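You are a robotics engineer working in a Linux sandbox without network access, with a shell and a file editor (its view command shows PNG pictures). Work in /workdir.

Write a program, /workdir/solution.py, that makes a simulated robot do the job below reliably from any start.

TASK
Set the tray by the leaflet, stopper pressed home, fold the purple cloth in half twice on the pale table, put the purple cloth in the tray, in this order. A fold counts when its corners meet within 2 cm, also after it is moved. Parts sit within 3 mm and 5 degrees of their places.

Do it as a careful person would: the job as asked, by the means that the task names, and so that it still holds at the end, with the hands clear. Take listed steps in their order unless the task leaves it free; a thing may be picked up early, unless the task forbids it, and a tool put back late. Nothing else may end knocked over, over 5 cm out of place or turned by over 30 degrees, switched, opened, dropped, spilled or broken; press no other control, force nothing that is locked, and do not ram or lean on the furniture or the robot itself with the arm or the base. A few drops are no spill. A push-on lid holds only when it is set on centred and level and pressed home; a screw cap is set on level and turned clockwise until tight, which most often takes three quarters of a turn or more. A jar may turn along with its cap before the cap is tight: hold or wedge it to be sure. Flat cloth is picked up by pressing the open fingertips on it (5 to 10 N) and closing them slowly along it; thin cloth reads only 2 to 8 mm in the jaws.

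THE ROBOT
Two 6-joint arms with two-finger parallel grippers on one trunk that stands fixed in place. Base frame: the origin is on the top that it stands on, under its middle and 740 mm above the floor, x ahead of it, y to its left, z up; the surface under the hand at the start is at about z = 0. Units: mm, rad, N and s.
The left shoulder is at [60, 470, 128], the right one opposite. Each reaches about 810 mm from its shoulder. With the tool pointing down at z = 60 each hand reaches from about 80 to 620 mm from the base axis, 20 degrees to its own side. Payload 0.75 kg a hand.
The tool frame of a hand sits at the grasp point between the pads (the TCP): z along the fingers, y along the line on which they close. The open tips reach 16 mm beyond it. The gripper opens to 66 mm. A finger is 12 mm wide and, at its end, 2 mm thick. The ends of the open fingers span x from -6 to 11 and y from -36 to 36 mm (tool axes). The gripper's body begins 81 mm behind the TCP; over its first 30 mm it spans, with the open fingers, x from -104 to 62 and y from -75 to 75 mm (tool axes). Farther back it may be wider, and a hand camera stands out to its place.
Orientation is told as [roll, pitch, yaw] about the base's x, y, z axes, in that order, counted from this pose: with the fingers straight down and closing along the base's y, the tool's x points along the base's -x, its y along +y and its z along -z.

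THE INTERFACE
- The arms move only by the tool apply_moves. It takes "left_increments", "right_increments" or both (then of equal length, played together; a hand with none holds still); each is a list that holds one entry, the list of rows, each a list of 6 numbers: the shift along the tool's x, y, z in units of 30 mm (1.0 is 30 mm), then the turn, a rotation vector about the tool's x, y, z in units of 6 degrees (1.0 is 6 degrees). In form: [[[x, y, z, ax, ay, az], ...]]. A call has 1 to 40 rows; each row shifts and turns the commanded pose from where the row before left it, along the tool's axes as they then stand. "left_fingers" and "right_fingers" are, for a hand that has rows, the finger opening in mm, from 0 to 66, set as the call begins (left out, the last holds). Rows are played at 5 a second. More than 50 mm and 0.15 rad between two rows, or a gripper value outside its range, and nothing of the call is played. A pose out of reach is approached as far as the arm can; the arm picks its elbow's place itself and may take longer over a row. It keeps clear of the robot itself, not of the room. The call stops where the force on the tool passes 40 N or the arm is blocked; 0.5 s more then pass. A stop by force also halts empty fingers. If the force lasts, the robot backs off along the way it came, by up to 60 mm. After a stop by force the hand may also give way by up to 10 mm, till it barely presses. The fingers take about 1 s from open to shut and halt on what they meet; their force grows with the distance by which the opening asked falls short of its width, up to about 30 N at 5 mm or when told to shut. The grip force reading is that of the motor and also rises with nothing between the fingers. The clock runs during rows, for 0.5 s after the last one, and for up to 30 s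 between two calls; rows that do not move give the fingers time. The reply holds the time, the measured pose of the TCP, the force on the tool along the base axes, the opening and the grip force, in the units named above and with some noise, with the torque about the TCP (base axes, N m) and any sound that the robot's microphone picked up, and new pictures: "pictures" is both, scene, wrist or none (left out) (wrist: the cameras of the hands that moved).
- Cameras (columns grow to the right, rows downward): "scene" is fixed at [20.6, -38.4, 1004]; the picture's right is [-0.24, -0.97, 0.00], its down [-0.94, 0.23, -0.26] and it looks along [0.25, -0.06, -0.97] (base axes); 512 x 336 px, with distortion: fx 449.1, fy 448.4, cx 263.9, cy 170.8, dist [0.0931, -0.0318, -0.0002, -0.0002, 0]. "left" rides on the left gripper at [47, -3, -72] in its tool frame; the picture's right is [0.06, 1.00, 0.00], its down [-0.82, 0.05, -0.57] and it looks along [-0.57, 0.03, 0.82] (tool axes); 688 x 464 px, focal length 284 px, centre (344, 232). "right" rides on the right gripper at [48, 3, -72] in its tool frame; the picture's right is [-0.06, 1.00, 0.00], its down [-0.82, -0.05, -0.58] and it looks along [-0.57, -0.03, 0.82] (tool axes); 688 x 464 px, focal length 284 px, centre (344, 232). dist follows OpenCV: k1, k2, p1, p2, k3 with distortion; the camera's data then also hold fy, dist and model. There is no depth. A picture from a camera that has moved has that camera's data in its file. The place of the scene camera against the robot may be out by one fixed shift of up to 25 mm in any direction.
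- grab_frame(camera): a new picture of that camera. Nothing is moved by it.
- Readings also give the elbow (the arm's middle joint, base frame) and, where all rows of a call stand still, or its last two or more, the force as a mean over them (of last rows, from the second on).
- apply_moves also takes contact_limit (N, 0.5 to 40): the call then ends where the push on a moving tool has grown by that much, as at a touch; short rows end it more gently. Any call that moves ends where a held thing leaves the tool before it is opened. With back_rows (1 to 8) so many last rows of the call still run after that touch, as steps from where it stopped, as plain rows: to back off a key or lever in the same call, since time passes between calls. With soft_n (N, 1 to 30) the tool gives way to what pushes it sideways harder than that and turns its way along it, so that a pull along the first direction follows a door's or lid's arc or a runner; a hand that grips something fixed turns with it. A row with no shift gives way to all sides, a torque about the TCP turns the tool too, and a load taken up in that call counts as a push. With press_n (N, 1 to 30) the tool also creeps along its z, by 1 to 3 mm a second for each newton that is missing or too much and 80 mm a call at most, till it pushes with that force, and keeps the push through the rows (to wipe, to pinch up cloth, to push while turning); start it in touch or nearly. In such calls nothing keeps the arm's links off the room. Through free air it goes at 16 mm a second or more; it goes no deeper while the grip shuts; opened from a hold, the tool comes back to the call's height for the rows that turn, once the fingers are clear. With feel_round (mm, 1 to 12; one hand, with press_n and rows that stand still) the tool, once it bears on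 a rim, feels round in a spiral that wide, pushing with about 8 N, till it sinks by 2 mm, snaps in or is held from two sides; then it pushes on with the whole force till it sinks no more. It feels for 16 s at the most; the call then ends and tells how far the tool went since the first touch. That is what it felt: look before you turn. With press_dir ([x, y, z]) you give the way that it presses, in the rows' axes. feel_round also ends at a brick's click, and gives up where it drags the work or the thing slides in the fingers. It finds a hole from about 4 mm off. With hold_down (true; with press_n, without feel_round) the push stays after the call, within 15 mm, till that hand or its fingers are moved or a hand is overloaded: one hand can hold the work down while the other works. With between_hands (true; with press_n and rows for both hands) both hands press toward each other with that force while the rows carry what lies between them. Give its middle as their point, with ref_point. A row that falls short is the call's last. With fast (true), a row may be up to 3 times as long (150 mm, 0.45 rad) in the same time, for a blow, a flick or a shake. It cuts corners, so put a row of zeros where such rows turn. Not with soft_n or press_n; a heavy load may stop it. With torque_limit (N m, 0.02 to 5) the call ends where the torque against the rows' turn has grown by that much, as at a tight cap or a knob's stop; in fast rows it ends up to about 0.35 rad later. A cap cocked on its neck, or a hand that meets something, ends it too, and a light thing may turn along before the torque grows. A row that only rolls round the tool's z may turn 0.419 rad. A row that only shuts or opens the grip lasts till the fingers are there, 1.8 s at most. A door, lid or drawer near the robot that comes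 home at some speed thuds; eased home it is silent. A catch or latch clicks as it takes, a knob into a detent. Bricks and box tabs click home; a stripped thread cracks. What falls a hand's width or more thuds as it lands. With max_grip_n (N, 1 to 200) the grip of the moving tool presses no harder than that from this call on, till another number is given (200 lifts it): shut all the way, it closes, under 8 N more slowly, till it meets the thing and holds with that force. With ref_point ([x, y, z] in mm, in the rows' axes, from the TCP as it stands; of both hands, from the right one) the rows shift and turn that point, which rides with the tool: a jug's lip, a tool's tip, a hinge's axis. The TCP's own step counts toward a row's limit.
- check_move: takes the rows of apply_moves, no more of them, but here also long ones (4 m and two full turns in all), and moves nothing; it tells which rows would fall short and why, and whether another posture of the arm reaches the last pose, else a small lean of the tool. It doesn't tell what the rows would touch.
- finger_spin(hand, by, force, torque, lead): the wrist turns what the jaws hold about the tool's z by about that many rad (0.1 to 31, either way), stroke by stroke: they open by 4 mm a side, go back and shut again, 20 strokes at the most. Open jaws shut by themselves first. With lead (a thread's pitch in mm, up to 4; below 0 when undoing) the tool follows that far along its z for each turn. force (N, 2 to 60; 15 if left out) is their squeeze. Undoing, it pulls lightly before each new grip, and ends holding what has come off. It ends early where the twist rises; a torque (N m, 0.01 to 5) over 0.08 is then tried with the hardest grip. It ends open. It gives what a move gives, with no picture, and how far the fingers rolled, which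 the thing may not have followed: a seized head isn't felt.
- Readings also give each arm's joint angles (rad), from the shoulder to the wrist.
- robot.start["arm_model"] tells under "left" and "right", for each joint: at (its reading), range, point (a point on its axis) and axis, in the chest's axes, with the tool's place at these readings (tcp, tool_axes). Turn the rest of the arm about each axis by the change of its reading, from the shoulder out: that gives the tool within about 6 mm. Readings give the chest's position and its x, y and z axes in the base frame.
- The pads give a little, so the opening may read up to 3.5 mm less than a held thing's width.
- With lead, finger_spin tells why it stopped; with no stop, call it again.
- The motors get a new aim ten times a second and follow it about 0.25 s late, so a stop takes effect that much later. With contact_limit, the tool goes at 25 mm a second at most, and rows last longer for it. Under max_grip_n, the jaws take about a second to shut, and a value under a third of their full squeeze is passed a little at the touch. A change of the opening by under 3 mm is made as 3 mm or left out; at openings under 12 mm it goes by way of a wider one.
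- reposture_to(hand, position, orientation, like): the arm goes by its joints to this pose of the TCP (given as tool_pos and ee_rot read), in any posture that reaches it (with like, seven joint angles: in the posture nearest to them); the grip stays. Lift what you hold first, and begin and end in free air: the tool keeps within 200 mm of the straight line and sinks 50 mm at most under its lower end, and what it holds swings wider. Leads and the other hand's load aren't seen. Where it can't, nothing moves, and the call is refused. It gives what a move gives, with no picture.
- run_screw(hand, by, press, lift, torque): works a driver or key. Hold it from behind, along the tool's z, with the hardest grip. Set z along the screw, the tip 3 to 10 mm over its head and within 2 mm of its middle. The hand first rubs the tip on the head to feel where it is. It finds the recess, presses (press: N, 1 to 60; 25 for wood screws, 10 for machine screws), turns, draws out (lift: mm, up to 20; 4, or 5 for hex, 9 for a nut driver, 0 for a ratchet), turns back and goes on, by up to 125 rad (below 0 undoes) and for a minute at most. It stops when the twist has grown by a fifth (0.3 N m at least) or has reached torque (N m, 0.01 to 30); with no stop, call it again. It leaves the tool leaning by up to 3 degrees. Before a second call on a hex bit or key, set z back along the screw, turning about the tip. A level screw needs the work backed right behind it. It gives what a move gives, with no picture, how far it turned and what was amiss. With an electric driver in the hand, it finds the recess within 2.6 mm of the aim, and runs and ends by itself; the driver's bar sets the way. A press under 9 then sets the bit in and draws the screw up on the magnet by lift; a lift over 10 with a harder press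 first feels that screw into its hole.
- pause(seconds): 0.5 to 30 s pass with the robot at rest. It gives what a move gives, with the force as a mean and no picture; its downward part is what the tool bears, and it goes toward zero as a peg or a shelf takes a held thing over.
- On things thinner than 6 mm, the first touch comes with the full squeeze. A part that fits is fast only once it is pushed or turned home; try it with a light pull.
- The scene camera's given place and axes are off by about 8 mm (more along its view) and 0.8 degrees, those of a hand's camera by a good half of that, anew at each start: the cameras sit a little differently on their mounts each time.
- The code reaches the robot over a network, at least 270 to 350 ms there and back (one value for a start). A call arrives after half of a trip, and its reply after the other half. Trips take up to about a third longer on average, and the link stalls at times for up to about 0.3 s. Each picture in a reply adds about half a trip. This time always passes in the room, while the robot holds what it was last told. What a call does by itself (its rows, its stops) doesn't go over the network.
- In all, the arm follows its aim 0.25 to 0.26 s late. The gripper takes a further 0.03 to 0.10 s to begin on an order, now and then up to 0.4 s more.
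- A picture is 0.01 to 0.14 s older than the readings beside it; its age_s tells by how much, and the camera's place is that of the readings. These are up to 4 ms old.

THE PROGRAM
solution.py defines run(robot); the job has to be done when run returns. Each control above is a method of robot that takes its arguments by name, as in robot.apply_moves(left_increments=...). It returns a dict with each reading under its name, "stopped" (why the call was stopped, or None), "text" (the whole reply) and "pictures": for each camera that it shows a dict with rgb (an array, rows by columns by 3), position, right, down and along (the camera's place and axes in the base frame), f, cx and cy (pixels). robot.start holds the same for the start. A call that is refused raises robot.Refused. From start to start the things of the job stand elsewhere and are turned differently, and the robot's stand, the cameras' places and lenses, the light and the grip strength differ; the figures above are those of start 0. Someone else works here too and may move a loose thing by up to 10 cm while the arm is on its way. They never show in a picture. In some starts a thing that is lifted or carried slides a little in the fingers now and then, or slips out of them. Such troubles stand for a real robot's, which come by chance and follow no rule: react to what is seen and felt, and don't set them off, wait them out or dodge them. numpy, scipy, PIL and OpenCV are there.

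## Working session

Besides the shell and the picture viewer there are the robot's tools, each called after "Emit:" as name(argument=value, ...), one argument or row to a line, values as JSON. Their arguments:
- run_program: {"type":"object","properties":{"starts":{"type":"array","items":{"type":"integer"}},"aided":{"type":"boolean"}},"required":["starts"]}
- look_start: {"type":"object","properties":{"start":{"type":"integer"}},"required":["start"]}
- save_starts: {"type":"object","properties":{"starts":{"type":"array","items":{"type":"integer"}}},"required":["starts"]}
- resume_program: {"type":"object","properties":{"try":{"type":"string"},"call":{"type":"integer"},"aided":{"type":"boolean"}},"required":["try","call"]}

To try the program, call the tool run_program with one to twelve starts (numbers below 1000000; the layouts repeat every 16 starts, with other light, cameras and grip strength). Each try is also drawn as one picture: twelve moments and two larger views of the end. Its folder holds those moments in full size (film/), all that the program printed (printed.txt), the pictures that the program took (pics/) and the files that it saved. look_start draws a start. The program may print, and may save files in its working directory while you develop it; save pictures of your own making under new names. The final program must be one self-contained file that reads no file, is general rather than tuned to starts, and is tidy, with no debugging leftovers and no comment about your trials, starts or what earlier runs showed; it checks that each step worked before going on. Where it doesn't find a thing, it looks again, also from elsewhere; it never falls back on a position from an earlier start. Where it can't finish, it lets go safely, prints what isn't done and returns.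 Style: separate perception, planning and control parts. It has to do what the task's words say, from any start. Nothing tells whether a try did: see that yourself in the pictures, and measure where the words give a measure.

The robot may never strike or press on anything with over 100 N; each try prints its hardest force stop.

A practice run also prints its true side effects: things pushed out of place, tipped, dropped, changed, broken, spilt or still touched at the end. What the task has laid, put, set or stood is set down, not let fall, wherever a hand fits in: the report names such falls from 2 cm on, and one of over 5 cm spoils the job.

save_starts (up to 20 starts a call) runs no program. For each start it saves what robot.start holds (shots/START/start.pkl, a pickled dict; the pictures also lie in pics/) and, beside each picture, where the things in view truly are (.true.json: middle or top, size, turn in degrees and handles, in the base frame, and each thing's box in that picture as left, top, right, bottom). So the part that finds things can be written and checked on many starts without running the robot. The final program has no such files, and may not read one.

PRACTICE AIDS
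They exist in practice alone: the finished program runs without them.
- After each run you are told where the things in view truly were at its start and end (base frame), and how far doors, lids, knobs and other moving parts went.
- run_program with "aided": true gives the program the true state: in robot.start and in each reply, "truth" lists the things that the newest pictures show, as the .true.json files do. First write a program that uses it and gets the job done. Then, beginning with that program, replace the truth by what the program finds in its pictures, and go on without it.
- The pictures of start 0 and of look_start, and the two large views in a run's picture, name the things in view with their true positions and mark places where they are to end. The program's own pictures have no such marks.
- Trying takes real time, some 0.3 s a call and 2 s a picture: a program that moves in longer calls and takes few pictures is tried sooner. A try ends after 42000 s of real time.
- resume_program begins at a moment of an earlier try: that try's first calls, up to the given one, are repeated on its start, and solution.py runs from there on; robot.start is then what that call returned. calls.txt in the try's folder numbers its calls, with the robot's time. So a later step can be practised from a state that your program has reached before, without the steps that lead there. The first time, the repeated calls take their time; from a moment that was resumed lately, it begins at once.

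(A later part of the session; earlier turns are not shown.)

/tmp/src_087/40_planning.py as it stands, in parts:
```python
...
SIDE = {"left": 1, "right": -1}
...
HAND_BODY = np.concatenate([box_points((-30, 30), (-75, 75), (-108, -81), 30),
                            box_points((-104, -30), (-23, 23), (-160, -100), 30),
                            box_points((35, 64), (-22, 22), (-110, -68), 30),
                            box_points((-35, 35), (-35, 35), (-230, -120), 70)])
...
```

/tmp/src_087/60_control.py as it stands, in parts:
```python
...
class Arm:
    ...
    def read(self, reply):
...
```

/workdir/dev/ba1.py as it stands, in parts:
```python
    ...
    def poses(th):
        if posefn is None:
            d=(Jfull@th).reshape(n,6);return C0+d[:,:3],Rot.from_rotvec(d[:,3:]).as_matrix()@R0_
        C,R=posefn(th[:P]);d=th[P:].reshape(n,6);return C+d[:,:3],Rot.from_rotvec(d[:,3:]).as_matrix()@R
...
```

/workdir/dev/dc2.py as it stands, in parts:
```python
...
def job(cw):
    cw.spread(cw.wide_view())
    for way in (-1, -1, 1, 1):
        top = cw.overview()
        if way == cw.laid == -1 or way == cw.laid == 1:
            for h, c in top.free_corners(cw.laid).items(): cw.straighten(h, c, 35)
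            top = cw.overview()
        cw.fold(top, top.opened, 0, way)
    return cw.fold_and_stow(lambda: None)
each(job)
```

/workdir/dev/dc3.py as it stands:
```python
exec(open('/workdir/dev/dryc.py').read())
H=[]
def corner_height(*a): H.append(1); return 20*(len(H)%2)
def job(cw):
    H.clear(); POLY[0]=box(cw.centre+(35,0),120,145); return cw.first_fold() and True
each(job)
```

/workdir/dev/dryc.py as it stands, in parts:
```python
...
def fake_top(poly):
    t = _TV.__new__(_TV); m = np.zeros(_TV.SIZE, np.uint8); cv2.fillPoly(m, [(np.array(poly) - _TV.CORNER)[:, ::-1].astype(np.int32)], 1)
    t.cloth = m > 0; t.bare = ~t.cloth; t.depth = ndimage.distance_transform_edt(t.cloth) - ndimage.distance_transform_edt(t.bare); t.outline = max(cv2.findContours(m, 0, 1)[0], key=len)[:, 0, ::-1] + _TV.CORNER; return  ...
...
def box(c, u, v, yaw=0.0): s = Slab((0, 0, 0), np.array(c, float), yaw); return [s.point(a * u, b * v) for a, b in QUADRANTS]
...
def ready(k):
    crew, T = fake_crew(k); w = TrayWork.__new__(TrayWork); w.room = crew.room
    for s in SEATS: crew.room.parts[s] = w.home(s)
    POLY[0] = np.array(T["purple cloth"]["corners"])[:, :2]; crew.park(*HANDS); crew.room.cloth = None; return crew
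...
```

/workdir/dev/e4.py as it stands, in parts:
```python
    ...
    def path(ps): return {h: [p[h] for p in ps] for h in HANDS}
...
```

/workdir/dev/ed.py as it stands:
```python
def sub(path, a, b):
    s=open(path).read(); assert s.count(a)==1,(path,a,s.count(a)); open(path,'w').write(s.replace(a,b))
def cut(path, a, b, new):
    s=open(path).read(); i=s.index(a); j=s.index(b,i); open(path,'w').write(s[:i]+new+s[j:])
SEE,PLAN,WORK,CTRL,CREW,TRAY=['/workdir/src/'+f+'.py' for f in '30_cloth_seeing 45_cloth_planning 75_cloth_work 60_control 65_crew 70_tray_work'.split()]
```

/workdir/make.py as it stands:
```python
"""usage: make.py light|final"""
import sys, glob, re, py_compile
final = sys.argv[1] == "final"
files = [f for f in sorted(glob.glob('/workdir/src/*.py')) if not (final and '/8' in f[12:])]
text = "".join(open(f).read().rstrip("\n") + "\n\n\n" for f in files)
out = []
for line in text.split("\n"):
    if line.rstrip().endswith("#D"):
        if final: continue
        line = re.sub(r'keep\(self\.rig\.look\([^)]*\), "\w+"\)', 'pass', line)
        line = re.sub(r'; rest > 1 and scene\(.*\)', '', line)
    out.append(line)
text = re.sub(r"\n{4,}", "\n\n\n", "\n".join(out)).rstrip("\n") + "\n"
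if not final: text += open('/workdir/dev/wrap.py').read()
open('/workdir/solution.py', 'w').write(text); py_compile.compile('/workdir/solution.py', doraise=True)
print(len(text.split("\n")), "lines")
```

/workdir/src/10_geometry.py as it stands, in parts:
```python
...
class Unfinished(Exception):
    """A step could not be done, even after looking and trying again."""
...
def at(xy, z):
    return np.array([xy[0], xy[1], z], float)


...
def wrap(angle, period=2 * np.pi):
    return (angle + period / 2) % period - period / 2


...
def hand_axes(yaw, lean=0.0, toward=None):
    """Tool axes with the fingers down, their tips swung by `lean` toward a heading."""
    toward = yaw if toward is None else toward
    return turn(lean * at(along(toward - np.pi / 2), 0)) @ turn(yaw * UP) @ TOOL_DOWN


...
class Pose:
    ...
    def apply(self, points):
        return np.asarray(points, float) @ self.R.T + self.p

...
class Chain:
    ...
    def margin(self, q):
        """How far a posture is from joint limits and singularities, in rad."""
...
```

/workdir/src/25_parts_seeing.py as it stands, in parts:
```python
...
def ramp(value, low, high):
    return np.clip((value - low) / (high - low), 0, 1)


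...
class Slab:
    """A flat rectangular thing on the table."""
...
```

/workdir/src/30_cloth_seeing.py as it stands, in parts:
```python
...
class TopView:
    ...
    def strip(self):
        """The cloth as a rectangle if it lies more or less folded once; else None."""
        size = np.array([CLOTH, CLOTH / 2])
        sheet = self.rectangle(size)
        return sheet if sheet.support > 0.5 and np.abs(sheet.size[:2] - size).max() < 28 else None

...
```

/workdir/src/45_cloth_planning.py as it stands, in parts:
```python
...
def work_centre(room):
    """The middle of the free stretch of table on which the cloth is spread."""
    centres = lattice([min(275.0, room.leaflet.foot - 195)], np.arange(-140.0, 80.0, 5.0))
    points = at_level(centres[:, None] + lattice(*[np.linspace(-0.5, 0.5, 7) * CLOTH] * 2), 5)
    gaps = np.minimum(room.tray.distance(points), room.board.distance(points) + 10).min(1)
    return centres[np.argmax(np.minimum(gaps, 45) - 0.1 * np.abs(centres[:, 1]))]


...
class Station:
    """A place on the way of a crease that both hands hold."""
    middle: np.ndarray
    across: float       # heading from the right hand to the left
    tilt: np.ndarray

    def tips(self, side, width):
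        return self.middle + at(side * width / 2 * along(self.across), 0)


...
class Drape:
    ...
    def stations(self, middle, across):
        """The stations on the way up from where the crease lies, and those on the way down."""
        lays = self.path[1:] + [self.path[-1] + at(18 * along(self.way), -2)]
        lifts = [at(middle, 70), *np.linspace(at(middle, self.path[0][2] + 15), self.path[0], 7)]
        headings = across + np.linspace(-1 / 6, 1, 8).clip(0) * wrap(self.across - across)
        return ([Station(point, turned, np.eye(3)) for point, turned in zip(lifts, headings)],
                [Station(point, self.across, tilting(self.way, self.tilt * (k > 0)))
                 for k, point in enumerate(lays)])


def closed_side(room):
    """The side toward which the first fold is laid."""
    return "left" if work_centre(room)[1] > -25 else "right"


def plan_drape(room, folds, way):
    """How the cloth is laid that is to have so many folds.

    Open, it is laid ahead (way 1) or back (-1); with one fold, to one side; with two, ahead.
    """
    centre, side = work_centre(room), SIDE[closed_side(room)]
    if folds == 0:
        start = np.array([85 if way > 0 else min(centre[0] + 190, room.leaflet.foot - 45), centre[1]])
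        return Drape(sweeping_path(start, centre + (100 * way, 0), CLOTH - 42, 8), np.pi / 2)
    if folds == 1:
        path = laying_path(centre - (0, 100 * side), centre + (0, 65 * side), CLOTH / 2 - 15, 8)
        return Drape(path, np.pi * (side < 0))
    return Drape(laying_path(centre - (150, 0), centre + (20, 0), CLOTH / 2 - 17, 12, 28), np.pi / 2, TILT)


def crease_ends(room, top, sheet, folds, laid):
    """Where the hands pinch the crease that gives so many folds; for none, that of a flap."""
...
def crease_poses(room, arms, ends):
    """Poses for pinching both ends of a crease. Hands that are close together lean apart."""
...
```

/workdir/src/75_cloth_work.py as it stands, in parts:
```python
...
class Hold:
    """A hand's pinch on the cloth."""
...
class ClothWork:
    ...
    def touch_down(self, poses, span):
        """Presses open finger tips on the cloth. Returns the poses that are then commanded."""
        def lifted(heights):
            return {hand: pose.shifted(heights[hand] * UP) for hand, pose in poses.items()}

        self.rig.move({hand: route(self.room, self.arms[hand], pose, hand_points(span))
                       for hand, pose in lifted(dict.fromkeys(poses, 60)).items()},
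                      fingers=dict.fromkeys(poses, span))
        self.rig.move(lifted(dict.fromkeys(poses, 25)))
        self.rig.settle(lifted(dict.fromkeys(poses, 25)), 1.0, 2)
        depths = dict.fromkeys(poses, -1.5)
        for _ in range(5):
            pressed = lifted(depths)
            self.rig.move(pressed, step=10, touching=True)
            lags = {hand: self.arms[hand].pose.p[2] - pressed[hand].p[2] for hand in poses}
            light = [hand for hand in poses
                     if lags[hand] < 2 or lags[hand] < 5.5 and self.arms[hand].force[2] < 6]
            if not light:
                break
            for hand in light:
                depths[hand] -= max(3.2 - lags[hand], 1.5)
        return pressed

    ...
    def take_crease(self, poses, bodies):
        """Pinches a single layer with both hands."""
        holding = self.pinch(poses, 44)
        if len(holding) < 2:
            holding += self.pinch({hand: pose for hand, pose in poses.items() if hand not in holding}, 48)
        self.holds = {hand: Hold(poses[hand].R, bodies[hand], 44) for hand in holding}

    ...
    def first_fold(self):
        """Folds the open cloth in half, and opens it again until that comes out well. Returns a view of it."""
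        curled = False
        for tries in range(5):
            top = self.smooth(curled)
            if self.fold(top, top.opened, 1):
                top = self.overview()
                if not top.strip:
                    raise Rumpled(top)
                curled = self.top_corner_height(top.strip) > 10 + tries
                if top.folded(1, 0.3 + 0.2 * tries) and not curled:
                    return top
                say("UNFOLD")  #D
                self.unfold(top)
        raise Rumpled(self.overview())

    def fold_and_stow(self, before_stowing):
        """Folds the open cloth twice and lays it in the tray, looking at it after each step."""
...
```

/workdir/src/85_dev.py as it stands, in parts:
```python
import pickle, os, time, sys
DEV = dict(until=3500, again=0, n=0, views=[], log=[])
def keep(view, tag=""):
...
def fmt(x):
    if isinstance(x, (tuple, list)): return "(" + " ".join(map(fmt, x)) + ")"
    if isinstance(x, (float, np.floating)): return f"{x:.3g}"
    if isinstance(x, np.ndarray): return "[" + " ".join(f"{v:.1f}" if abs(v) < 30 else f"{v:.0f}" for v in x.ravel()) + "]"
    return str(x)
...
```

```bash
cd /workdir && python3 - <<'E'
exec(open('dev/ed.py').read())
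sub(PLAN,'''        lifts = [at(middle, 70), *np.linspace(at(middle, self.path[0][2] + 15), self.path[0], 7)]
        headings = across + np.linspace(-1 / 6, 1, 8).clip(0) * wrap(self.across - across)
''','''        summit = at(middle, self.path[0][2] + 15)
        lifts = [*np.linspace(at(middle, 70), summit, 6, endpoint=False), *np.linspace(summit, self.path[0], 7)]
        headings = across + ramp(np.arange(len(lifts)), *self.turning) * wrap(self.across - across)
''')
sub(PLAN,'''    across: float
    tilt: float = 0.0
''','''    across: float
    tilt: float = 0.0
    turning: tuple = (6, 12)    # the stations on the way up between which the crease is turned
''')
sub(PLAN,"CLOTH - 42, 8), np.pi / 2)","CLOTH - 42, 8), np.pi / 2, turning=(1, 6))")
E
(timeout 570 python3 dev/dc3.py "[2,10,14,8,0,12]" q > /tmp/a1.txt & timeout 570 python3 dev/dc3.py "[1,3,15,13,5,9]" q > /tmp/a2.txt; wait); cat /tmp/a1.txt /tmp/a2.txt | cut -c1-330
```

```text
2 ok True [275.  -5.] 2247 [21, 31] [['first_fold', 'fold', 'drape', 'carry', ('right', 'pole', array([142., -81., 125.]))]]
10 EXC Setback('the hands would meet') ['first_fold:2972', 'unfold:2956', 'fold:2894', 'drape:2601', 'stroke_down:2609', 'draw_back:2614', 'move:1890', '_keep_apart:1844']
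14 ok True [270.6 -10. ] 2249 [24, 8] []
8 ok True [275.   0.] 2253 [22, 6] [['first_fold', 'unfold', 'fold', 'take_crease', 'pinch', 'touch_down', ('left', 'table', array([411.,  -0., -71.]))]]
0 ok True [275. -35.] 2243 [21, 19] [['first_fold', 'fold', 'drape', 'carry', ('left', 'pole', array([141.,  65., 138.]))]]
12 ok True [275. -60.] 2276 [22, 15] []
1 ok True [275.  -5.] 2240 [21, 29] [['first_fold', 'fold', 'drape', 'carry', ('right', 'pole', array([142., -82., 125.]))]]
3 EXC Setback('the hands would meet') ['first_fold:2972', 'unfold:2956', 'fold:2894', 'drape:2601', 'stroke_down:2609', 'draw_back:2614', 'move:1890', '_keep_apart:1844']
15 ok True [275. -10.] 2244 [22, 28] []
13 ok True [275.   0.] 2265 [22, 6] [['first_fold', 'unfold', 'fold', 'take_crease', 'pinch', 'touch_down', ('left', 'table', array([411.,   0., -71.]))]]
5 ok True [275. -55.] 2255 [23, 20] []
9 ok True [275.  20.] 2251 [21, 30] [['first_fold', 'fold', 'drape', 'carry', ('right', 'pole', array([141., -80., 138.]))]]
```

```bash
cd /workdir && cat > /tmp/t5.py <<'E'
exec(open('/workdir/dev/dryc.py').read())
for k in range(16):
    crew=ready(k); room=crew.room; c=work_centre(room); side=SIDE[closed_side(room)]
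    for yaw in (-.08,.08):
        top=fake_top(box(c+(0,side*28),145,73,yaw)); strip=top.strip; ends=crease_ends(room,top,Slab((*strip.size[1::-1], 0), strip.centre, strip.yaw - side * np.pi / 2),0,-1); P=crease_poses(room,crew.arms,ends)
        print(k,c[1],side,[(h[0],fmt(ends[h]),round(p.yaw,2),fmt(p.R[:,2]*10),round(float(crew.arms[h].margin(p)),2)) for h,p in P.items() if ends[h][0]>300],round(cdist(*(p.apply(HAND_BODY) for p in P.values())).min()),end=' ')
    print()
E
python3 /tmp/t5.py x q; grep -n "def margin" -A8 src/10*.py
```

```text
0 -35.0 -1 [('r', '[411 -49]', -3.22, '[0.0 0.0 -10.0]', 0.42)] 56 0 -35.0 -1 [('r', '[407 -27.6]', -3.06, '[0.0 0.0 -10.0]', 0.36)] 56 
1 -5.0 1 [('l', '[407 -13.4]', -3.22, '[1.0 -0.1 -10.0]', 0.25)] 41 1 -5.0 1 [('l', '[411 8.1]', -3.06, '[0.0 0.0 -10.0]', 0.26)] 56 
2 -5.0 1 [('l', '[407 -13.4]', -3.22, '[1.0 -0.1 -10.0]', 0.25)] 41 2 -5.0 1 [('l', '[411 8.1]', -3.06, '[0.0 0.0 -10.0]', 0.26)] 56 
3 -10.0 1 [('l', '[407 -18.4]', -3.22, '[1.5 -0.1 -9.9]', 0.26)] 33 3 -10.0 1 [('l', '[411 3.1]', -3.06, '[0.5 0.0 -10.0]', 0.27)] 48 
4 -50.0 -1 [('r', '[411 -64]', -3.22, '[0.0 0.0 -10.0]', 0.47)] 56 4 -50.0 -1 [('r', '[407 -43]', -3.06, '[0.0 0.0 -10.0]', 0.41)] 56 
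5 -55.0 -1 [('r', '[411 -69]', -3.22, '[0.0 0.0 -10.0]', 0.48)] 56 5 -55.0 -1 [('r', '[407 -48]', -3.06, '[0.0 0.0 -10.0]', 0.43)] 56 
6 5.0 1 [('l', '[407 -3.4]', -3.22, '[0.5 -0.0 -10.0]', 0.26)] 48 6 5.0 1 [('l', '[411 18.1]', -3.06, '[0.0 0.0 -10.0]', 0.31)] 56 
7 20.0 1 [('l', '[407 11.6]', -3.22, '[0.0 0.0 -10.0]', 0.29)] 56 7 20.0 1 [('l', '[411 33]', -3.06, '[0.0 0.0 -10.0]', 0.37)] 56 
8 0.0 1 [('l', '[407 -8.4]', -3.22, '[1.0 -0.1 -10.0]', 0.28)] 41 8 0.0 1 [('l', '[411 13.1]', -3.06, '[0.0 0.0 -10.0]', 0.28)] 56 
9 20.0 1 [('l', '[407 11.6]', -3.22, '[0.0 0.0 -10.0]', 0.29)] 56 9 20.0 1 [('l', '[411 33]', -3.06, '[0.0 0.0 -10.0]', 0.37)] 56 
10 -10.0 1 [('l', '[407 -18.4]', -3.22, '[1.5 -0.1 -9.9]', 0.26)] 33 10 -10.0 1 [('l', '[411 3.1]', -3.06, '[0.5 0.0 -10.0]', 0.27)] 48 
11 10.0 1 [('l', '[407 1.6]', -3.22, '[0.5 -0.0 -10.0]', 0.28)] 48 11 10.0 1 [('l', '[411 23.1]', -3.06, '[0.0 0.0 -10.0]', 0.33)] 56 
12 -60.0 -1 [('r', '[411 -74]', -3.22, '[0.0 0.0 -10.0]', 0.5)] 56 12 -60.0 -1 [('r', '[407 -53]', -3.06, '[0.0 0.0 -10.0]', 0.44)] 56 
13 0.0 1 [('l', '[407 -8.4]', -3.22, '[1.0 -0.1 -10.0]', 0.28)] 41 13 0.0 1 [('l', '[411 13.1]', -3.06, '[0.0 0.0 -10.0]', 0.28)] 56 
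14 -10.0 1 [('l', '[403 -18.5]', -3.22, '[1.5 -0.1 -9.9]', 0.28)] 33 14 -10.0 1 [('l', '[406 3.0]', -3.06, '[0.5 0.0 -10.0]', 0.28)] 48 
15 -10.0 1 [('l', '[407 -18.4]', -3.22, '[1.5 -0.1 -9.9]', 0.26)] 33 15 -10.0 1 [('l', '[411 3.1]', -3.06, '[0.5 0.0 -10.0]', 0.27)] 48 
171:    def margin(self, q):
172-        """How far a posture is from joint limits and singularities, in rad."""
173-        if q is None:
174-            return -1.0
175-        return min((q - self.limits[:, 0]).min(), (self.limits[:, 1] - q).min(),
176-                   q[2] - 0.36, q[4] - 0.2)
177-
178-
```

```bash
cd /workdir && python3 - <<'E'
exec(open('dev/ed.py').read())
sub(PLAN,"centre - (0, 100 * side), centre + (0, 65 * side)","centre - (0, 75 * side), centre + (0, 90 * side)")
sub(WORK,"Hold(poses[hand].R, bodies[hand], 44)","Hold(hand_axes(poses[hand].yaw), bodies[hand], 44)")
sub('dev/dc3.py',"cw.first_fold() and True","cw.fold_and_stow(lambda: None)")
E
(timeout 1500 python3 dev/dc3.py "[10,14,8,0,12,7]" q > /tmp/a1.txt & timeout 1500 python3 dev/dc3.py "[3,15,13,5,9,4]" q > /tmp/a2.txt; wait); cat /tmp/a1.txt /tmp/a2.txt | cut -c1-330
```

```text
10 ok None [275. -10.] 2812 [21, 9] [['first_fold', 'fold', 'drape', 'carry', ('right', 'pole', array([141., -84., 157.]))]]
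14 ok None [270.6 -10. ] 2798 [22, 7] [['stow', 'stroke_down', 'draw_back', ('right', 'tray', array([ 305., -387.,   28.]))]]
8 ok None [275.   0.] 2812 [21, 14] [['first_fold', 'fold', 'drape', 'carry', ('right', 'pole', array([141., -75., 138.]))]]
0 ok None [275. -35.] 2800 [22, 6] [['stow', 'stroke_down', 'draw_back', ('right', 'tray', array([ 311., -399.,   26.]))]]
12 ok None [275. -60.] 2828 [23, 9] []
7 ok None [275.  20.] 2797 [21, 9] [['first_fold', 'fold', 'drape', 'carry', ('right', 'pole', array([140., -54., 158.]))]]
3 ok None [275. -10.] 2814 [22, 10] []
15 ok None [275. -10.] 2830 [22, 5] [['first_fold', 'unfold', 'fold', 'take_crease', 'pinch', 'lift_off', ('left', 'table', array([407.,   8., -70.]))]]
13 ok None [275.   0.] 2819 [21, 10] [['first_fold', 'fold', 'drape', 'carry', ('right', 'pole', array([141., -75., 138.]))]]
5 ok None [275. -55.] 2819 [23, 14] []
9 ok None [275.  20.] 2801 [20, 10] [['first_fold', 'fold', 'drape', 'carry', ('right', 'pole', array([141., -54., 168.]))]]
4 ok None [275. -50.] 2805 [23, 9] []
```

```bash
cd /workdir && python3 - <<'E'
exec(open('dev/ed.py').read())
sub(WORK,"depths[hand] -= max(3.2 - lags[hand], 1.5)","depths[hand] -= np.clip(3.2 - lags[hand], 1.5, 5.0)")
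sub(WORK,"""        for tries in range(5):
            top = self.smooth""","""        for tries in range(5):
            if DEV["clock"] > DEV["until"] + 300: raise Unfinished("time")  #D
            top = self.smooth""")
sub('src/85_dev.py',"until=3500","until=2400")
E
grep -n "class Setback\|class Unfinished" -A2 src/10*.py; python3 make.py light; (timeout 500 python3 dev/dry.py "range(0,8)" none > /tmp/a1.txt & timeout 500 python3 dev/dry.py "range(8,16)" none > /tmp/a2.txt; wait); cat /tmp/a1.txt /tmp/a2.txt | tr '\n' ' ' | cut -c1-1500; rm -rf /tmp/src_088; cp -r src /tmp/src_088
```

```text
18:class Unfinished(Exception):
19-    """A step could not be done, even after looking and trying again."""
20-
--
22:class Setback(Unfinished):
23-    """One attempt has failed; another may succeed."""
24-
3159 lines
== layout 0   ok rows 1006 t 10 == layout 1   ok rows 888 t 9 == layout 2   ok rows 968 t 10 == layout 3   ok rows 1001 t 10 == layout 4   ok rows 1013 t 9 == layout 5   ok rows 1029 t 9 == layout 6   ok rows 1016 t 11 == layout 7   move cloth   ok rows 1082 t 12 == layout 8   ok rows 994 t 11 == layout 9   ok rows 1108 t 12 == layout 10   ok rows 1100 t 12 == layout 11   ok rows 1015 t 10 == layout 12   ok rows 951 t 11 == layout 13   ok rows 907 t 9 == layout 14   ok rows 912 t 7 == layout 15   ok rows 1265 t 42 
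```

Emit:
run_program(
  starts=[113,115,114,124,128,136,138,141],
  aided=true,
)

```text
start 113: the program ran to its end; ended at 2766 s after 991 calls; force stops 0; side effects: none; picture: runs/088_start113/film.png
truly, at the start (base frame, mm): compress tray middle [357.0, -372.0, 11.0], turned -82.0 degrees; teal flask middle [449.0, 25.0, 36.0], turned 4.0 degrees; dipping bowl middle [330.0, 74.0, 21.0], turned -16.0 degrees; cork stopper middle [321.0, 239.0, 21.0], turned -88.0 degrees; purple cloth middle [376.0, -6.0, 21.0], its own corners [[395.0, 30.0, 1.0], [414.0, -93.0, 1.0], [374.0, 37.0, 5.0], [337.0, 88.0, 49.0]], 23% lying open; pale table top [335.0, -60.0, 0.0], turned -90.0 degrees; tray top [351.0, -327.0, 8.0], turned -82.0 degrees; small board middle [311.0, 238.0, 10.0], turned -88.0 degrees; leaflet middle [615.0, -41.0, 133.0], turned -91.0 degrees; yellow t-shirt middle [323.0, 445.0, 35.0], its own corners (two of the hem, then the upper outer ends) [[262.0, 443.0, 2.0], [320.0, 448.0, 1.0], [357.0, 352.0, 1.0], [280.0, 516.0, 1.0]], the middle of its top edge [407.0, 431.0, 2.0], 19% lying open
truly, at the end (base frame, mm): compress tray middle [359.0, -373.0, 11.0], turned -82.0 degrees; teal flask middle [425.0, -467.0, 44.0], turned -109.0 degrees; dipping bowl middle [329.0, -480.0, 29.0], turned -31.0 degrees; cork stopper middle [425.0, -467.0, 81.0], turned 135.0 degrees; purple cloth middle [412.0, -8.0, 8.0], its own corners [[430.0, -157.0, 1.0], [449.0, -146.0, 12.0], [457.0, 136.0, 1.0], [453.0, 111.0, 1.0]], 30% lying open; pale table top [335.0, -60.0, 0.0], turned -90.0 degrees; tray top [353.0, -328.0, 8.0], turned -82.0 degrees; yellow t-shirt middle [323.0, 445.0, 35.0], its own corners (two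 of the hem, then the upper outer ends) [[262.0, 443.0, 2.0], [320.0, 448.0, 1.0], [357.0, 352.0, 1.0], [280.0, 516.0, 1.0]], the middle of its top edge [407.0, 431.0, 2.0], 19% lying open; small board middle [312.0, 241.0, 10.0], turned -88.0 degrees
Not done: folding the cloth and putting it in the tray (time).

start 115: the program ran to its end; ended at 919 s after 342 calls; force stops 0; side effects: none; picture: runs/088_start115/film.png
truly, at the start (base frame, mm): compress tray middle [347.0, -368.0, 11.0], turned -87.0 degrees; teal flask middle [365.0, 183.0, 44.0], turned 147.0 degrees; dipping bowl middle [443.0, 32.0, 21.0], turned 80.0 degrees; cork stopper middle [338.0, 238.0, 21.0], turned -93.0 degrees; purple cloth middle [350.0, 4.0, 19.0], its own corners [[378.0, 50.0, 1.0], [365.0, -74.0, 1.0], [311.0, 62.0, 22.0], [327.0, 128.0, 2.0]], 23% lying open; pale table top [335.0, -60.0, 0.0], turned -90.0 degrees; tray top [344.0, -323.0, 8.0], turned -87.0 degrees; small board middle [328.0, 239.0, 10.0], turned -93.0 degrees; leaflet middle [616.0, -51.0, 133.0], turned -92.0 degrees; yellow t-shirt middle [323.0, 445.0, 35.0], its own corners (two of the hem, then the upper outer ends) [[262.0, 443.0, 2.0], [320.0, 448.0, 1.0], [357.0, 352.0, 1.0], [280.0, 516.0, 1.0]], the middle of its top edge [407.0, 431.0, 2.0], 19% lying open
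truly, at the end (base frame, mm): compress tray middle [347.0, -368.0, 11.0], turned -87.0 degrees; teal flask middle [405.0, -467.0, 44.0], turned 12.0 degrees; dipping bowl middle [308.0, -472.0, 29.0], turned -69.0 degrees; cork stopper middle [405.0, -467.0, 81.0], turned 164.0 degrees; purple cloth middle [344.0, -303.0, 11.0], its own corners [[275.0, -234.0, 18.0], [278.0, -234.0, 16.0], [269.0, -234.0, 10.0], [269.0, -243.0, 9.0]], 26% lying open; pale table top [335.0, -60.0, 0.0], turned -90.0 degrees; tray top [344.0, -323.0, 8.0], turned -87.0 degrees; yellow t-shirt middle [323.0, 445.0, 35.0], its own corners (two of the hem, then the upper outer ends) [[262.0, 443.0, 2.0], [320.0, 448.0, 1.0], [357.0, 352.0, 1.0], [280.0, 516.0, 1.0]], the middle of its top edge [407.0, 431.0, 2.0], 19% lying open; small board middle [328.0, 239.0, 10.0], turned -93.0 degrees

start 114: the program ran to its end; ended at 921 s after 339 calls; force stops 0; side effects: none; picture: runs/088_start114/film.png
truly, at the start (base frame, mm): compress tray middle [313.0, -361.0, 11.0], turned -87.0 degrees; teal flask middle [424.0, -4.0, 36.0], turned 23.0 degrees; dipping bowl middle [205.0, 243.0, 29.0], turned -119.0 degrees; cork stopper middle [318.0, 243.0, 21.0], turned -94.0 degrees; purple cloth middle [326.0, -6.0, 20.0], its own corners [[344.0, 39.0, 3.0], [346.0, -89.0, 1.0], [331.0, 1.0, 36.0], [295.0, 84.0, 1.0]], 26% lying open; pale table top [335.0, -60.0, 0.0], turned -90.0 degrees; tray top [311.0, -317.0, 8.0], turned -87.0 degrees; small board middle [308.0, 243.0, 10.0], turned -94.0 degrees; leaflet middle [615.0, -70.0, 133.0], turned -92.0 degrees; yellow t-shirt middle [323.0, 445.0, 35.0], its own corners (two of the hem, then the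 upper outer ends) [[262.0, 443.0, 2.0], [320.0, 448.0, 1.0], [357.0, 352.0, 1.0], [280.0, 516.0, 1.0]], the middle of its top edge [407.0, 431.0, 2.0], 19% lying open
truly, at the end (base frame, mm): compress tray middle [313.0, -362.0, 11.0], turned -87.0 degrees; teal flask middle [371.0, -461.0, 44.0], turned -36.0 degrees; dipping bowl middle [273.0, -466.0, 29.0], turned 113.0 degrees; cork stopper middle [371.0, -461.0, 81.0], turned 85.0 degrees; purple cloth middle [309.0, -308.0, 11.0], its own corners [[243.0, -243.0, 22.0], [243.0, -236.0, 12.0], [240.0, -237.0, 12.0], [237.0, -246.0, 9.0]], 26% lying open; pale table top [335.0, -60.0, 0.0], turned -90.0 degrees; tray top [311.0, -317.0, 8.0], turned -87.0 degrees; yellow t-shirt middle [323.0, 445.0, 35.0], its own corners (two of the hem, then the upper outer ends) [[262.0, 443.0, 2.0], [320.0, 448.0, 1.0], [357.0, 352.0, 1.0], [280.0, 516.0, 1.0]], the middle of its top edge [407.0, 431.0, 2.0], 19% lying open; small board middle [307.0, 245.0, 10.0], turned -93.0 degrees

start 124: the program ran to its end; ended at 2694 s after 914 calls; force stops 0; side effects: none; picture: runs/088_start124/film.png
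truly, at the start (base frame, mm): compress tray middle [351.0, -408.0, 11.0], turned -72.0 degrees; teal flask middle [387.0, 21.0, 36.0], turned 102.0 degrees; dipping bowl middle [246.0, 214.0, 29.0], turned 7.0 degrees; cork stopper middle [317.0, 187.0, 21.0], turned -79.0 degrees; purple cloth middle [371.0, -74.0, 19.0], its own corners [[392.0, -30.0, 1.0], [415.0, -149.0, 1.0], [367.0, -34.0, 39.0], [349.0, 47.0, 1.0]], 24% lying open; pale table top [335.0, -110.0, 0.0], turned -90.0 degrees; tray top [337.0, -365.0, 8.0], turned -72.0 degrees; small board middle [307.0, 185.0, 10.0], turned -79.0 degrees; leaflet middle [624.0, -122.0, 133.0], turned -88.0 degrees; yellow t-shirt middle [323.0, 395.0, 35.0], its own corners (two of the hem, then the upper outer ends) [[262.0, 393.0, 2.0], [320.0, 398.0, 1.0], [357.0, 302.0, 1.0], [280.0, 466.0, 1.0]], the middle of its top edge [407.0, 381.0, 2.0], 19% lying open
truly, at the end (base frame, mm): compress tray middle [351.0, -408.0, 11.0], turned -72.0 degrees; teal flask middle [433.0, -488.0, 44.0], turned 42.0 degrees; dipping bowl middle [340.0, -518.0, 29.0], turned -113.0 degrees; cork stopper middle [433.0, -488.0, 81.0], turned 177.0 degrees; purple cloth middle [339.0, -62.0, 6.0], its own corners [[206.0, 83.0, 5.0], [435.0, 19.0, 15.0], [447.0, -210.0, 3.0], [237.0, -196.0, 14.0]], 72% lying open; pale table top [335.0, -110.0, 0.0], turned -90.0 degrees; tray top [337.0, -365.0, 8.0], turned -72.0 degrees; yellow t-shirt middle [323.0, 395.0, 35.0], its own corners (two of the hem, then the upper outer ends) [[262.0, 393.0, 2.0], [320.0, 398.0, 1.0], [357.0, 302.0, 1.0], [280.0, 466.0, 1.0]], the middle of its top edge [407.0, 381.0, 2.0], 19% lying open; small board middle [306.0, 185.0, 10.0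], turned -78.0 degrees; leaflet middle [624.0, -122.0, 133.0], turned -88.0 degrees
Not done: folding the cloth and putting it in the tray (the cloth is not folded twice and in the tray).

start 128: the program ran to its end; ended at 2864 s after 971 calls; force stops 0; side effects: none; picture: runs/088_start128/film.png
truly, at the start (base frame, mm): compress tray middle [321.0, -365.0, 11.0], turned -94.0 degrees; teal flask middle [435.0, 15.0, 36.0], turned 173.0 degrees; dipping bowl middle [394.0, 180.0, 25.0], turned 92.0 degrees; cork stopper middle [317.0, 234.0, 21.0], turned -66.0 degrees; purple cloth middle [379.0, -24.0, 21.0], its own corners [[407.0, 13.0, 3.0], [388.0, -100.0, 1.0], [336.0, 37.0, 21.0], [369.0, 98.0, 2.0]], 22% lying open; pale table top [335.0, -60.0, 0.0], turned -90.0 degrees; tray top [324.0, -320.0, 8.0], turned -94.0 degrees; small board middle [308.0, 230.0, 10.0], turned -66.0 degrees; leaflet middle [593.0, -53.0, 133.0], turned -95.0 degrees; yellow t-shirt middle [323.0, 445.0, 35.0], its own corners (two of the hem, then the upper outer ends) [[262.0, 443.0, 2.0], [320.0, 448.0, 1.0], [357.0, 352.0, 1.0], [280.0, 516.0, 1.0]], the middle of its top edge [407.0, 431.0, 2.0], 19% lying open
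truly, at the end (base frame, mm): compress tray middle [321.0, -365.0, 11.0], turned -94.0 degrees; teal flask middle [366.0, -470.0, 44.0], turned 108.0 degrees; dipping bowl middle [269.0, -464.0, 29.0], turned 69.0 degrees; cork stopper middle [366.0, -470.0, 81.0], turned -167.0 degrees; purple cloth middle [255.0, -23.0, 4.0], its own corners [[177.0, 45.0, 1.0], [196.0, 50.0, 2.0], [196.0, 43.0, 1.0], [178.0, 36.0, 3.0]], 27% lying open; pale table top [335.0, -60.0, 0.0], turned -90.0 degrees; tray top [324.0, -320.0, 8.0], turned -94.0 degrees; small board middle [308.0, 231.0, 10.0], turned -66.0 degrees
Not done: folding the cloth and putting it in the tray (the cloth is not folded twice and in the tray).

start 136: the program ran to its end; ended at 1315 s after 481 calls; force stops 0; side effects: none; picture: runs/088_start136/film.png
truly, at the start (base frame, mm): compress tray middle [332.0, -377.0, 11.0], turned -99.0 degrees; teal flask middle [454.0, -149.0, 36.0], turned -117.0 degrees; dipping bowl middle [176.0, 245.0, 21.0], turned 144.0 degrees; cork stopper middle [359.0, 259.0, 21.0], turned -89.0 degrees; purple cloth middle [405.0, -44.0, 20.0], its own corners [[431.0, 1.0, 3.0], [444.0, -118.0, 1.0], [374.0, 3.0, 26.0], [368.0, 70.0, 3.0]], 24% lying open; pale table top [335.0, -60.0, 0.0], turned -90.0 degrees; tray top [339.0, -332.0, 8.0], turned -99.0 degrees; leaflet middle [614.0, -38.0, 133.0], turned -94.0 degrees; small board middle [349.0, 259.0, 10.0], turned -89.0 degrees; yellow t-shirt middle [323.0, 445.0, 35.0], its own corners (two of the hem, then the upper outer ends) [[262.0, 443.0, 2.0], [320.0, 448.0, 1.0], [357.0, 352.0, 1.0], [280.0, 516.0, 1.0]], the middle of its top edge [407.0, 431.0, 2.0], 19% lying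 open
truly, at the end (base frame, mm): compress tray middle [332.0, -377.0, 11.0], turned -99.0 degrees; teal flask middle [368.0, -486.0, 44.0], turned -163.0 degrees; dipping bowl middle [272.0, -471.0, 29.0], turned 47.0 degrees; cork stopper middle [368.0, -486.0, 81.0], turned 152.0 degrees; purple cloth middle [333.0, -326.0, 11.0], its own corners [[272.0, -245.0, 11.0], [269.0, -252.0, 9.0], [283.0, -249.0, 24.0], [280.0, -245.0, 11.0]], 27% lying open; pale table top [335.0, -60.0, 0.0], turned -90.0 degrees; tray top [339.0, -332.0, 8.0], turned -99.0 degrees; yellow t-shirt middle [323.0, 445.0, 35.0], its own corners (two of the hem, then the upper outer ends) [[262.0, 443.0, 2.0], [320.0, 448.0, 1.0], [357.0, 352.0, 1.0], [280.0, 516.0, 1.0]], the middle of its top edge [407.0, 431.0, 2.0], 19% lying open; small board middle [348.0, 259.0, 10.0], turned -89.0 degrees

start 138: the program ran to its end; ended at 2649 s after 904 calls; force stops 0; side effects: none; picture: runs/088_start138/film.png
truly, at the start (base frame, mm): compress tray middle [357.0, -366.0, 11.0], turned -71.0 degrees; teal flask middle [387.0, 315.0, 44.0], turned -94.0 degrees; dipping bowl middle [319.0, 86.0, 21.0], turned -27.0 degrees; cork stopper middle [326.0, 250.0, 21.0], turned -77.0 degrees; purple cloth middle [381.0, -8.0, 21.0], its own corners [[395.0, 35.0, 3.0], [408.0, -82.0, 1.0], [328.0, 23.0, 43.0], [338.0, 103.0, 44.0]], 21% lying open; pale table top [335.0, -60.0, 0.0], turned -90.0 degrees; tray top [343.0, -324.0, 8.0], turned -71.0 degrees; small board middle [317.0, 248.0, 10.0], turned -77.0 degrees; leaflet middle [625.0, -62.0, 133.0], turned -92.0 degrees; yellow t-shirt middle [323.0, 445.0, 35.0], its own corners (two of the hem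, then the upper outer ends) [[262.0, 443.0, 2.0], [320.0, 448.0, 1.0], [357.0, 352.0, 1.0], [280.0, 516.0, 1.0]], the middle of its top edge [407.0, 431.0, 2.0], 19% lying open
truly, at the end (base frame, mm): compress tray middle [357.0, -366.0, 11.0], turned -71.0 degrees; teal flask middle [440.0, -447.0, 44.0], turned 157.0 degrees; dipping bowl middle [347.0, -477.0, 29.0], turned -117.0 degrees; cork stopper middle [440.0, -447.0, 81.0], turned 166.0 degrees; purple cloth middle [339.0, -315.0, 12.0], its own corners [[256.0, -268.0, 24.0], [257.0, -269.0, 24.0], [255.0, -271.0, 15.0], [273.0, -266.0, 9.0]], 26% lying open; pale table top [335.0, -60.0, 0.0], turned -90.0 degrees; tray top [343.0, -324.0, 8.0], turned -71.0 degrees; yellow t-shirt middle [323.0, 445.0, 35.0], its own corners (two of the hem, then the upper outer ends) [[262.0, 443.0, 2.0], [320.0, 448.0, 1.0], [357.0, 352.0, 1.0], [280.0, 516.0, 1.0]], the middle of its top edge [407.0, 431.0, 2.0], 19% lying open; small board middle [315.0, 248.0, 10.0], turned -77.0 degrees

start 141: the program ran to its end; ended at 3061 s after 1159 calls; force stops 0; side effects: none; picture: runs/088_start141/film.png
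truly, at the start (base frame, mm): compress tray middle [343.0, -385.0, 11.0], turned -85.0 degrees; teal flask middle [389.0, -100.0, 36.0], turned -127.0 degrees; dipping bowl middle [417.0, 54.0, 21.0], turned -152.0 degrees; cork stopper middle [354.0, 245.0, 21.0], turned -88.0 degrees; purple cloth middle [362.0, -15.0, 20.0], its own corners [[383.0, 25.0, 1.0], [371.0, -79.0, 1.0], [313.0, 38.0, 23.0], [337.0, 105.0, 1.0]], 24% lying open; pale table top [335.0, -60.0, 0.0], turned -90.0 degrees; tray top [339.0, -340.0, 8.0], turned -85.0 degrees; small board middle [344.0, 244.0, 10.0], turned -88.0 degrees; leaflet middle [620.0, -60.0, 133.0], turned -90.0 degrees; yellow t-shirt middle [323.0, 445.0, 35.0], its own corners (two of the hem, then the upper outer ends) [[262.0, 443.0, 2.0], [320.0, 448.0, 1.0], [357.0, 352.0, 1.0], [280.0, 516.0, 1.0]], the middle of its top edge [407.0, 431.0, 2.0], 19% lying open
truly, at the end (base frame, mm): compress tray middle [343.0, -385.0, 11.0], turned -85.0 degrees; teal flask middle [404.0, -483.0, 44.0], turned 112.0 degrees; dipping bowl middle [307.0, -491.0, 29.0], turned 104.0 degrees; cork stopper middle [404.0, -483.0, 81.0], turned -167.0 degrees; purple cloth middle [308.0, 6.0, 5.0], its own corners [[175.0, -140.0, 1.0], [446.0, -128.0, 1.0], [432.0, 134.0, 13.0], [179.0, 153.0, 1.0]], 82% lying open; pale table top [335.0, -60.0, 0.0], turned -90.0 degrees; tray top [340.0, -340.0, 8.0], turned -85.0 degrees; yellow t-shirt middle [323.0, 445.0, 35.0], its own corners (two of the hem, then the upper outer ends) [[262.0, 443.0, 2.0], [320.0, 448.0, 1.0], [357.0, 352.0, 1.0], [280.0, 516.0, 1.0]], the middle of its top edge [407.0, 431.0, 2.0], 19% lying open; small board middle [344.0, 244.0, 10.0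], turned -88.0 degrees
Not done: folding the cloth and putting it in the tray (the cloth is not folded twice and in the tray).
```

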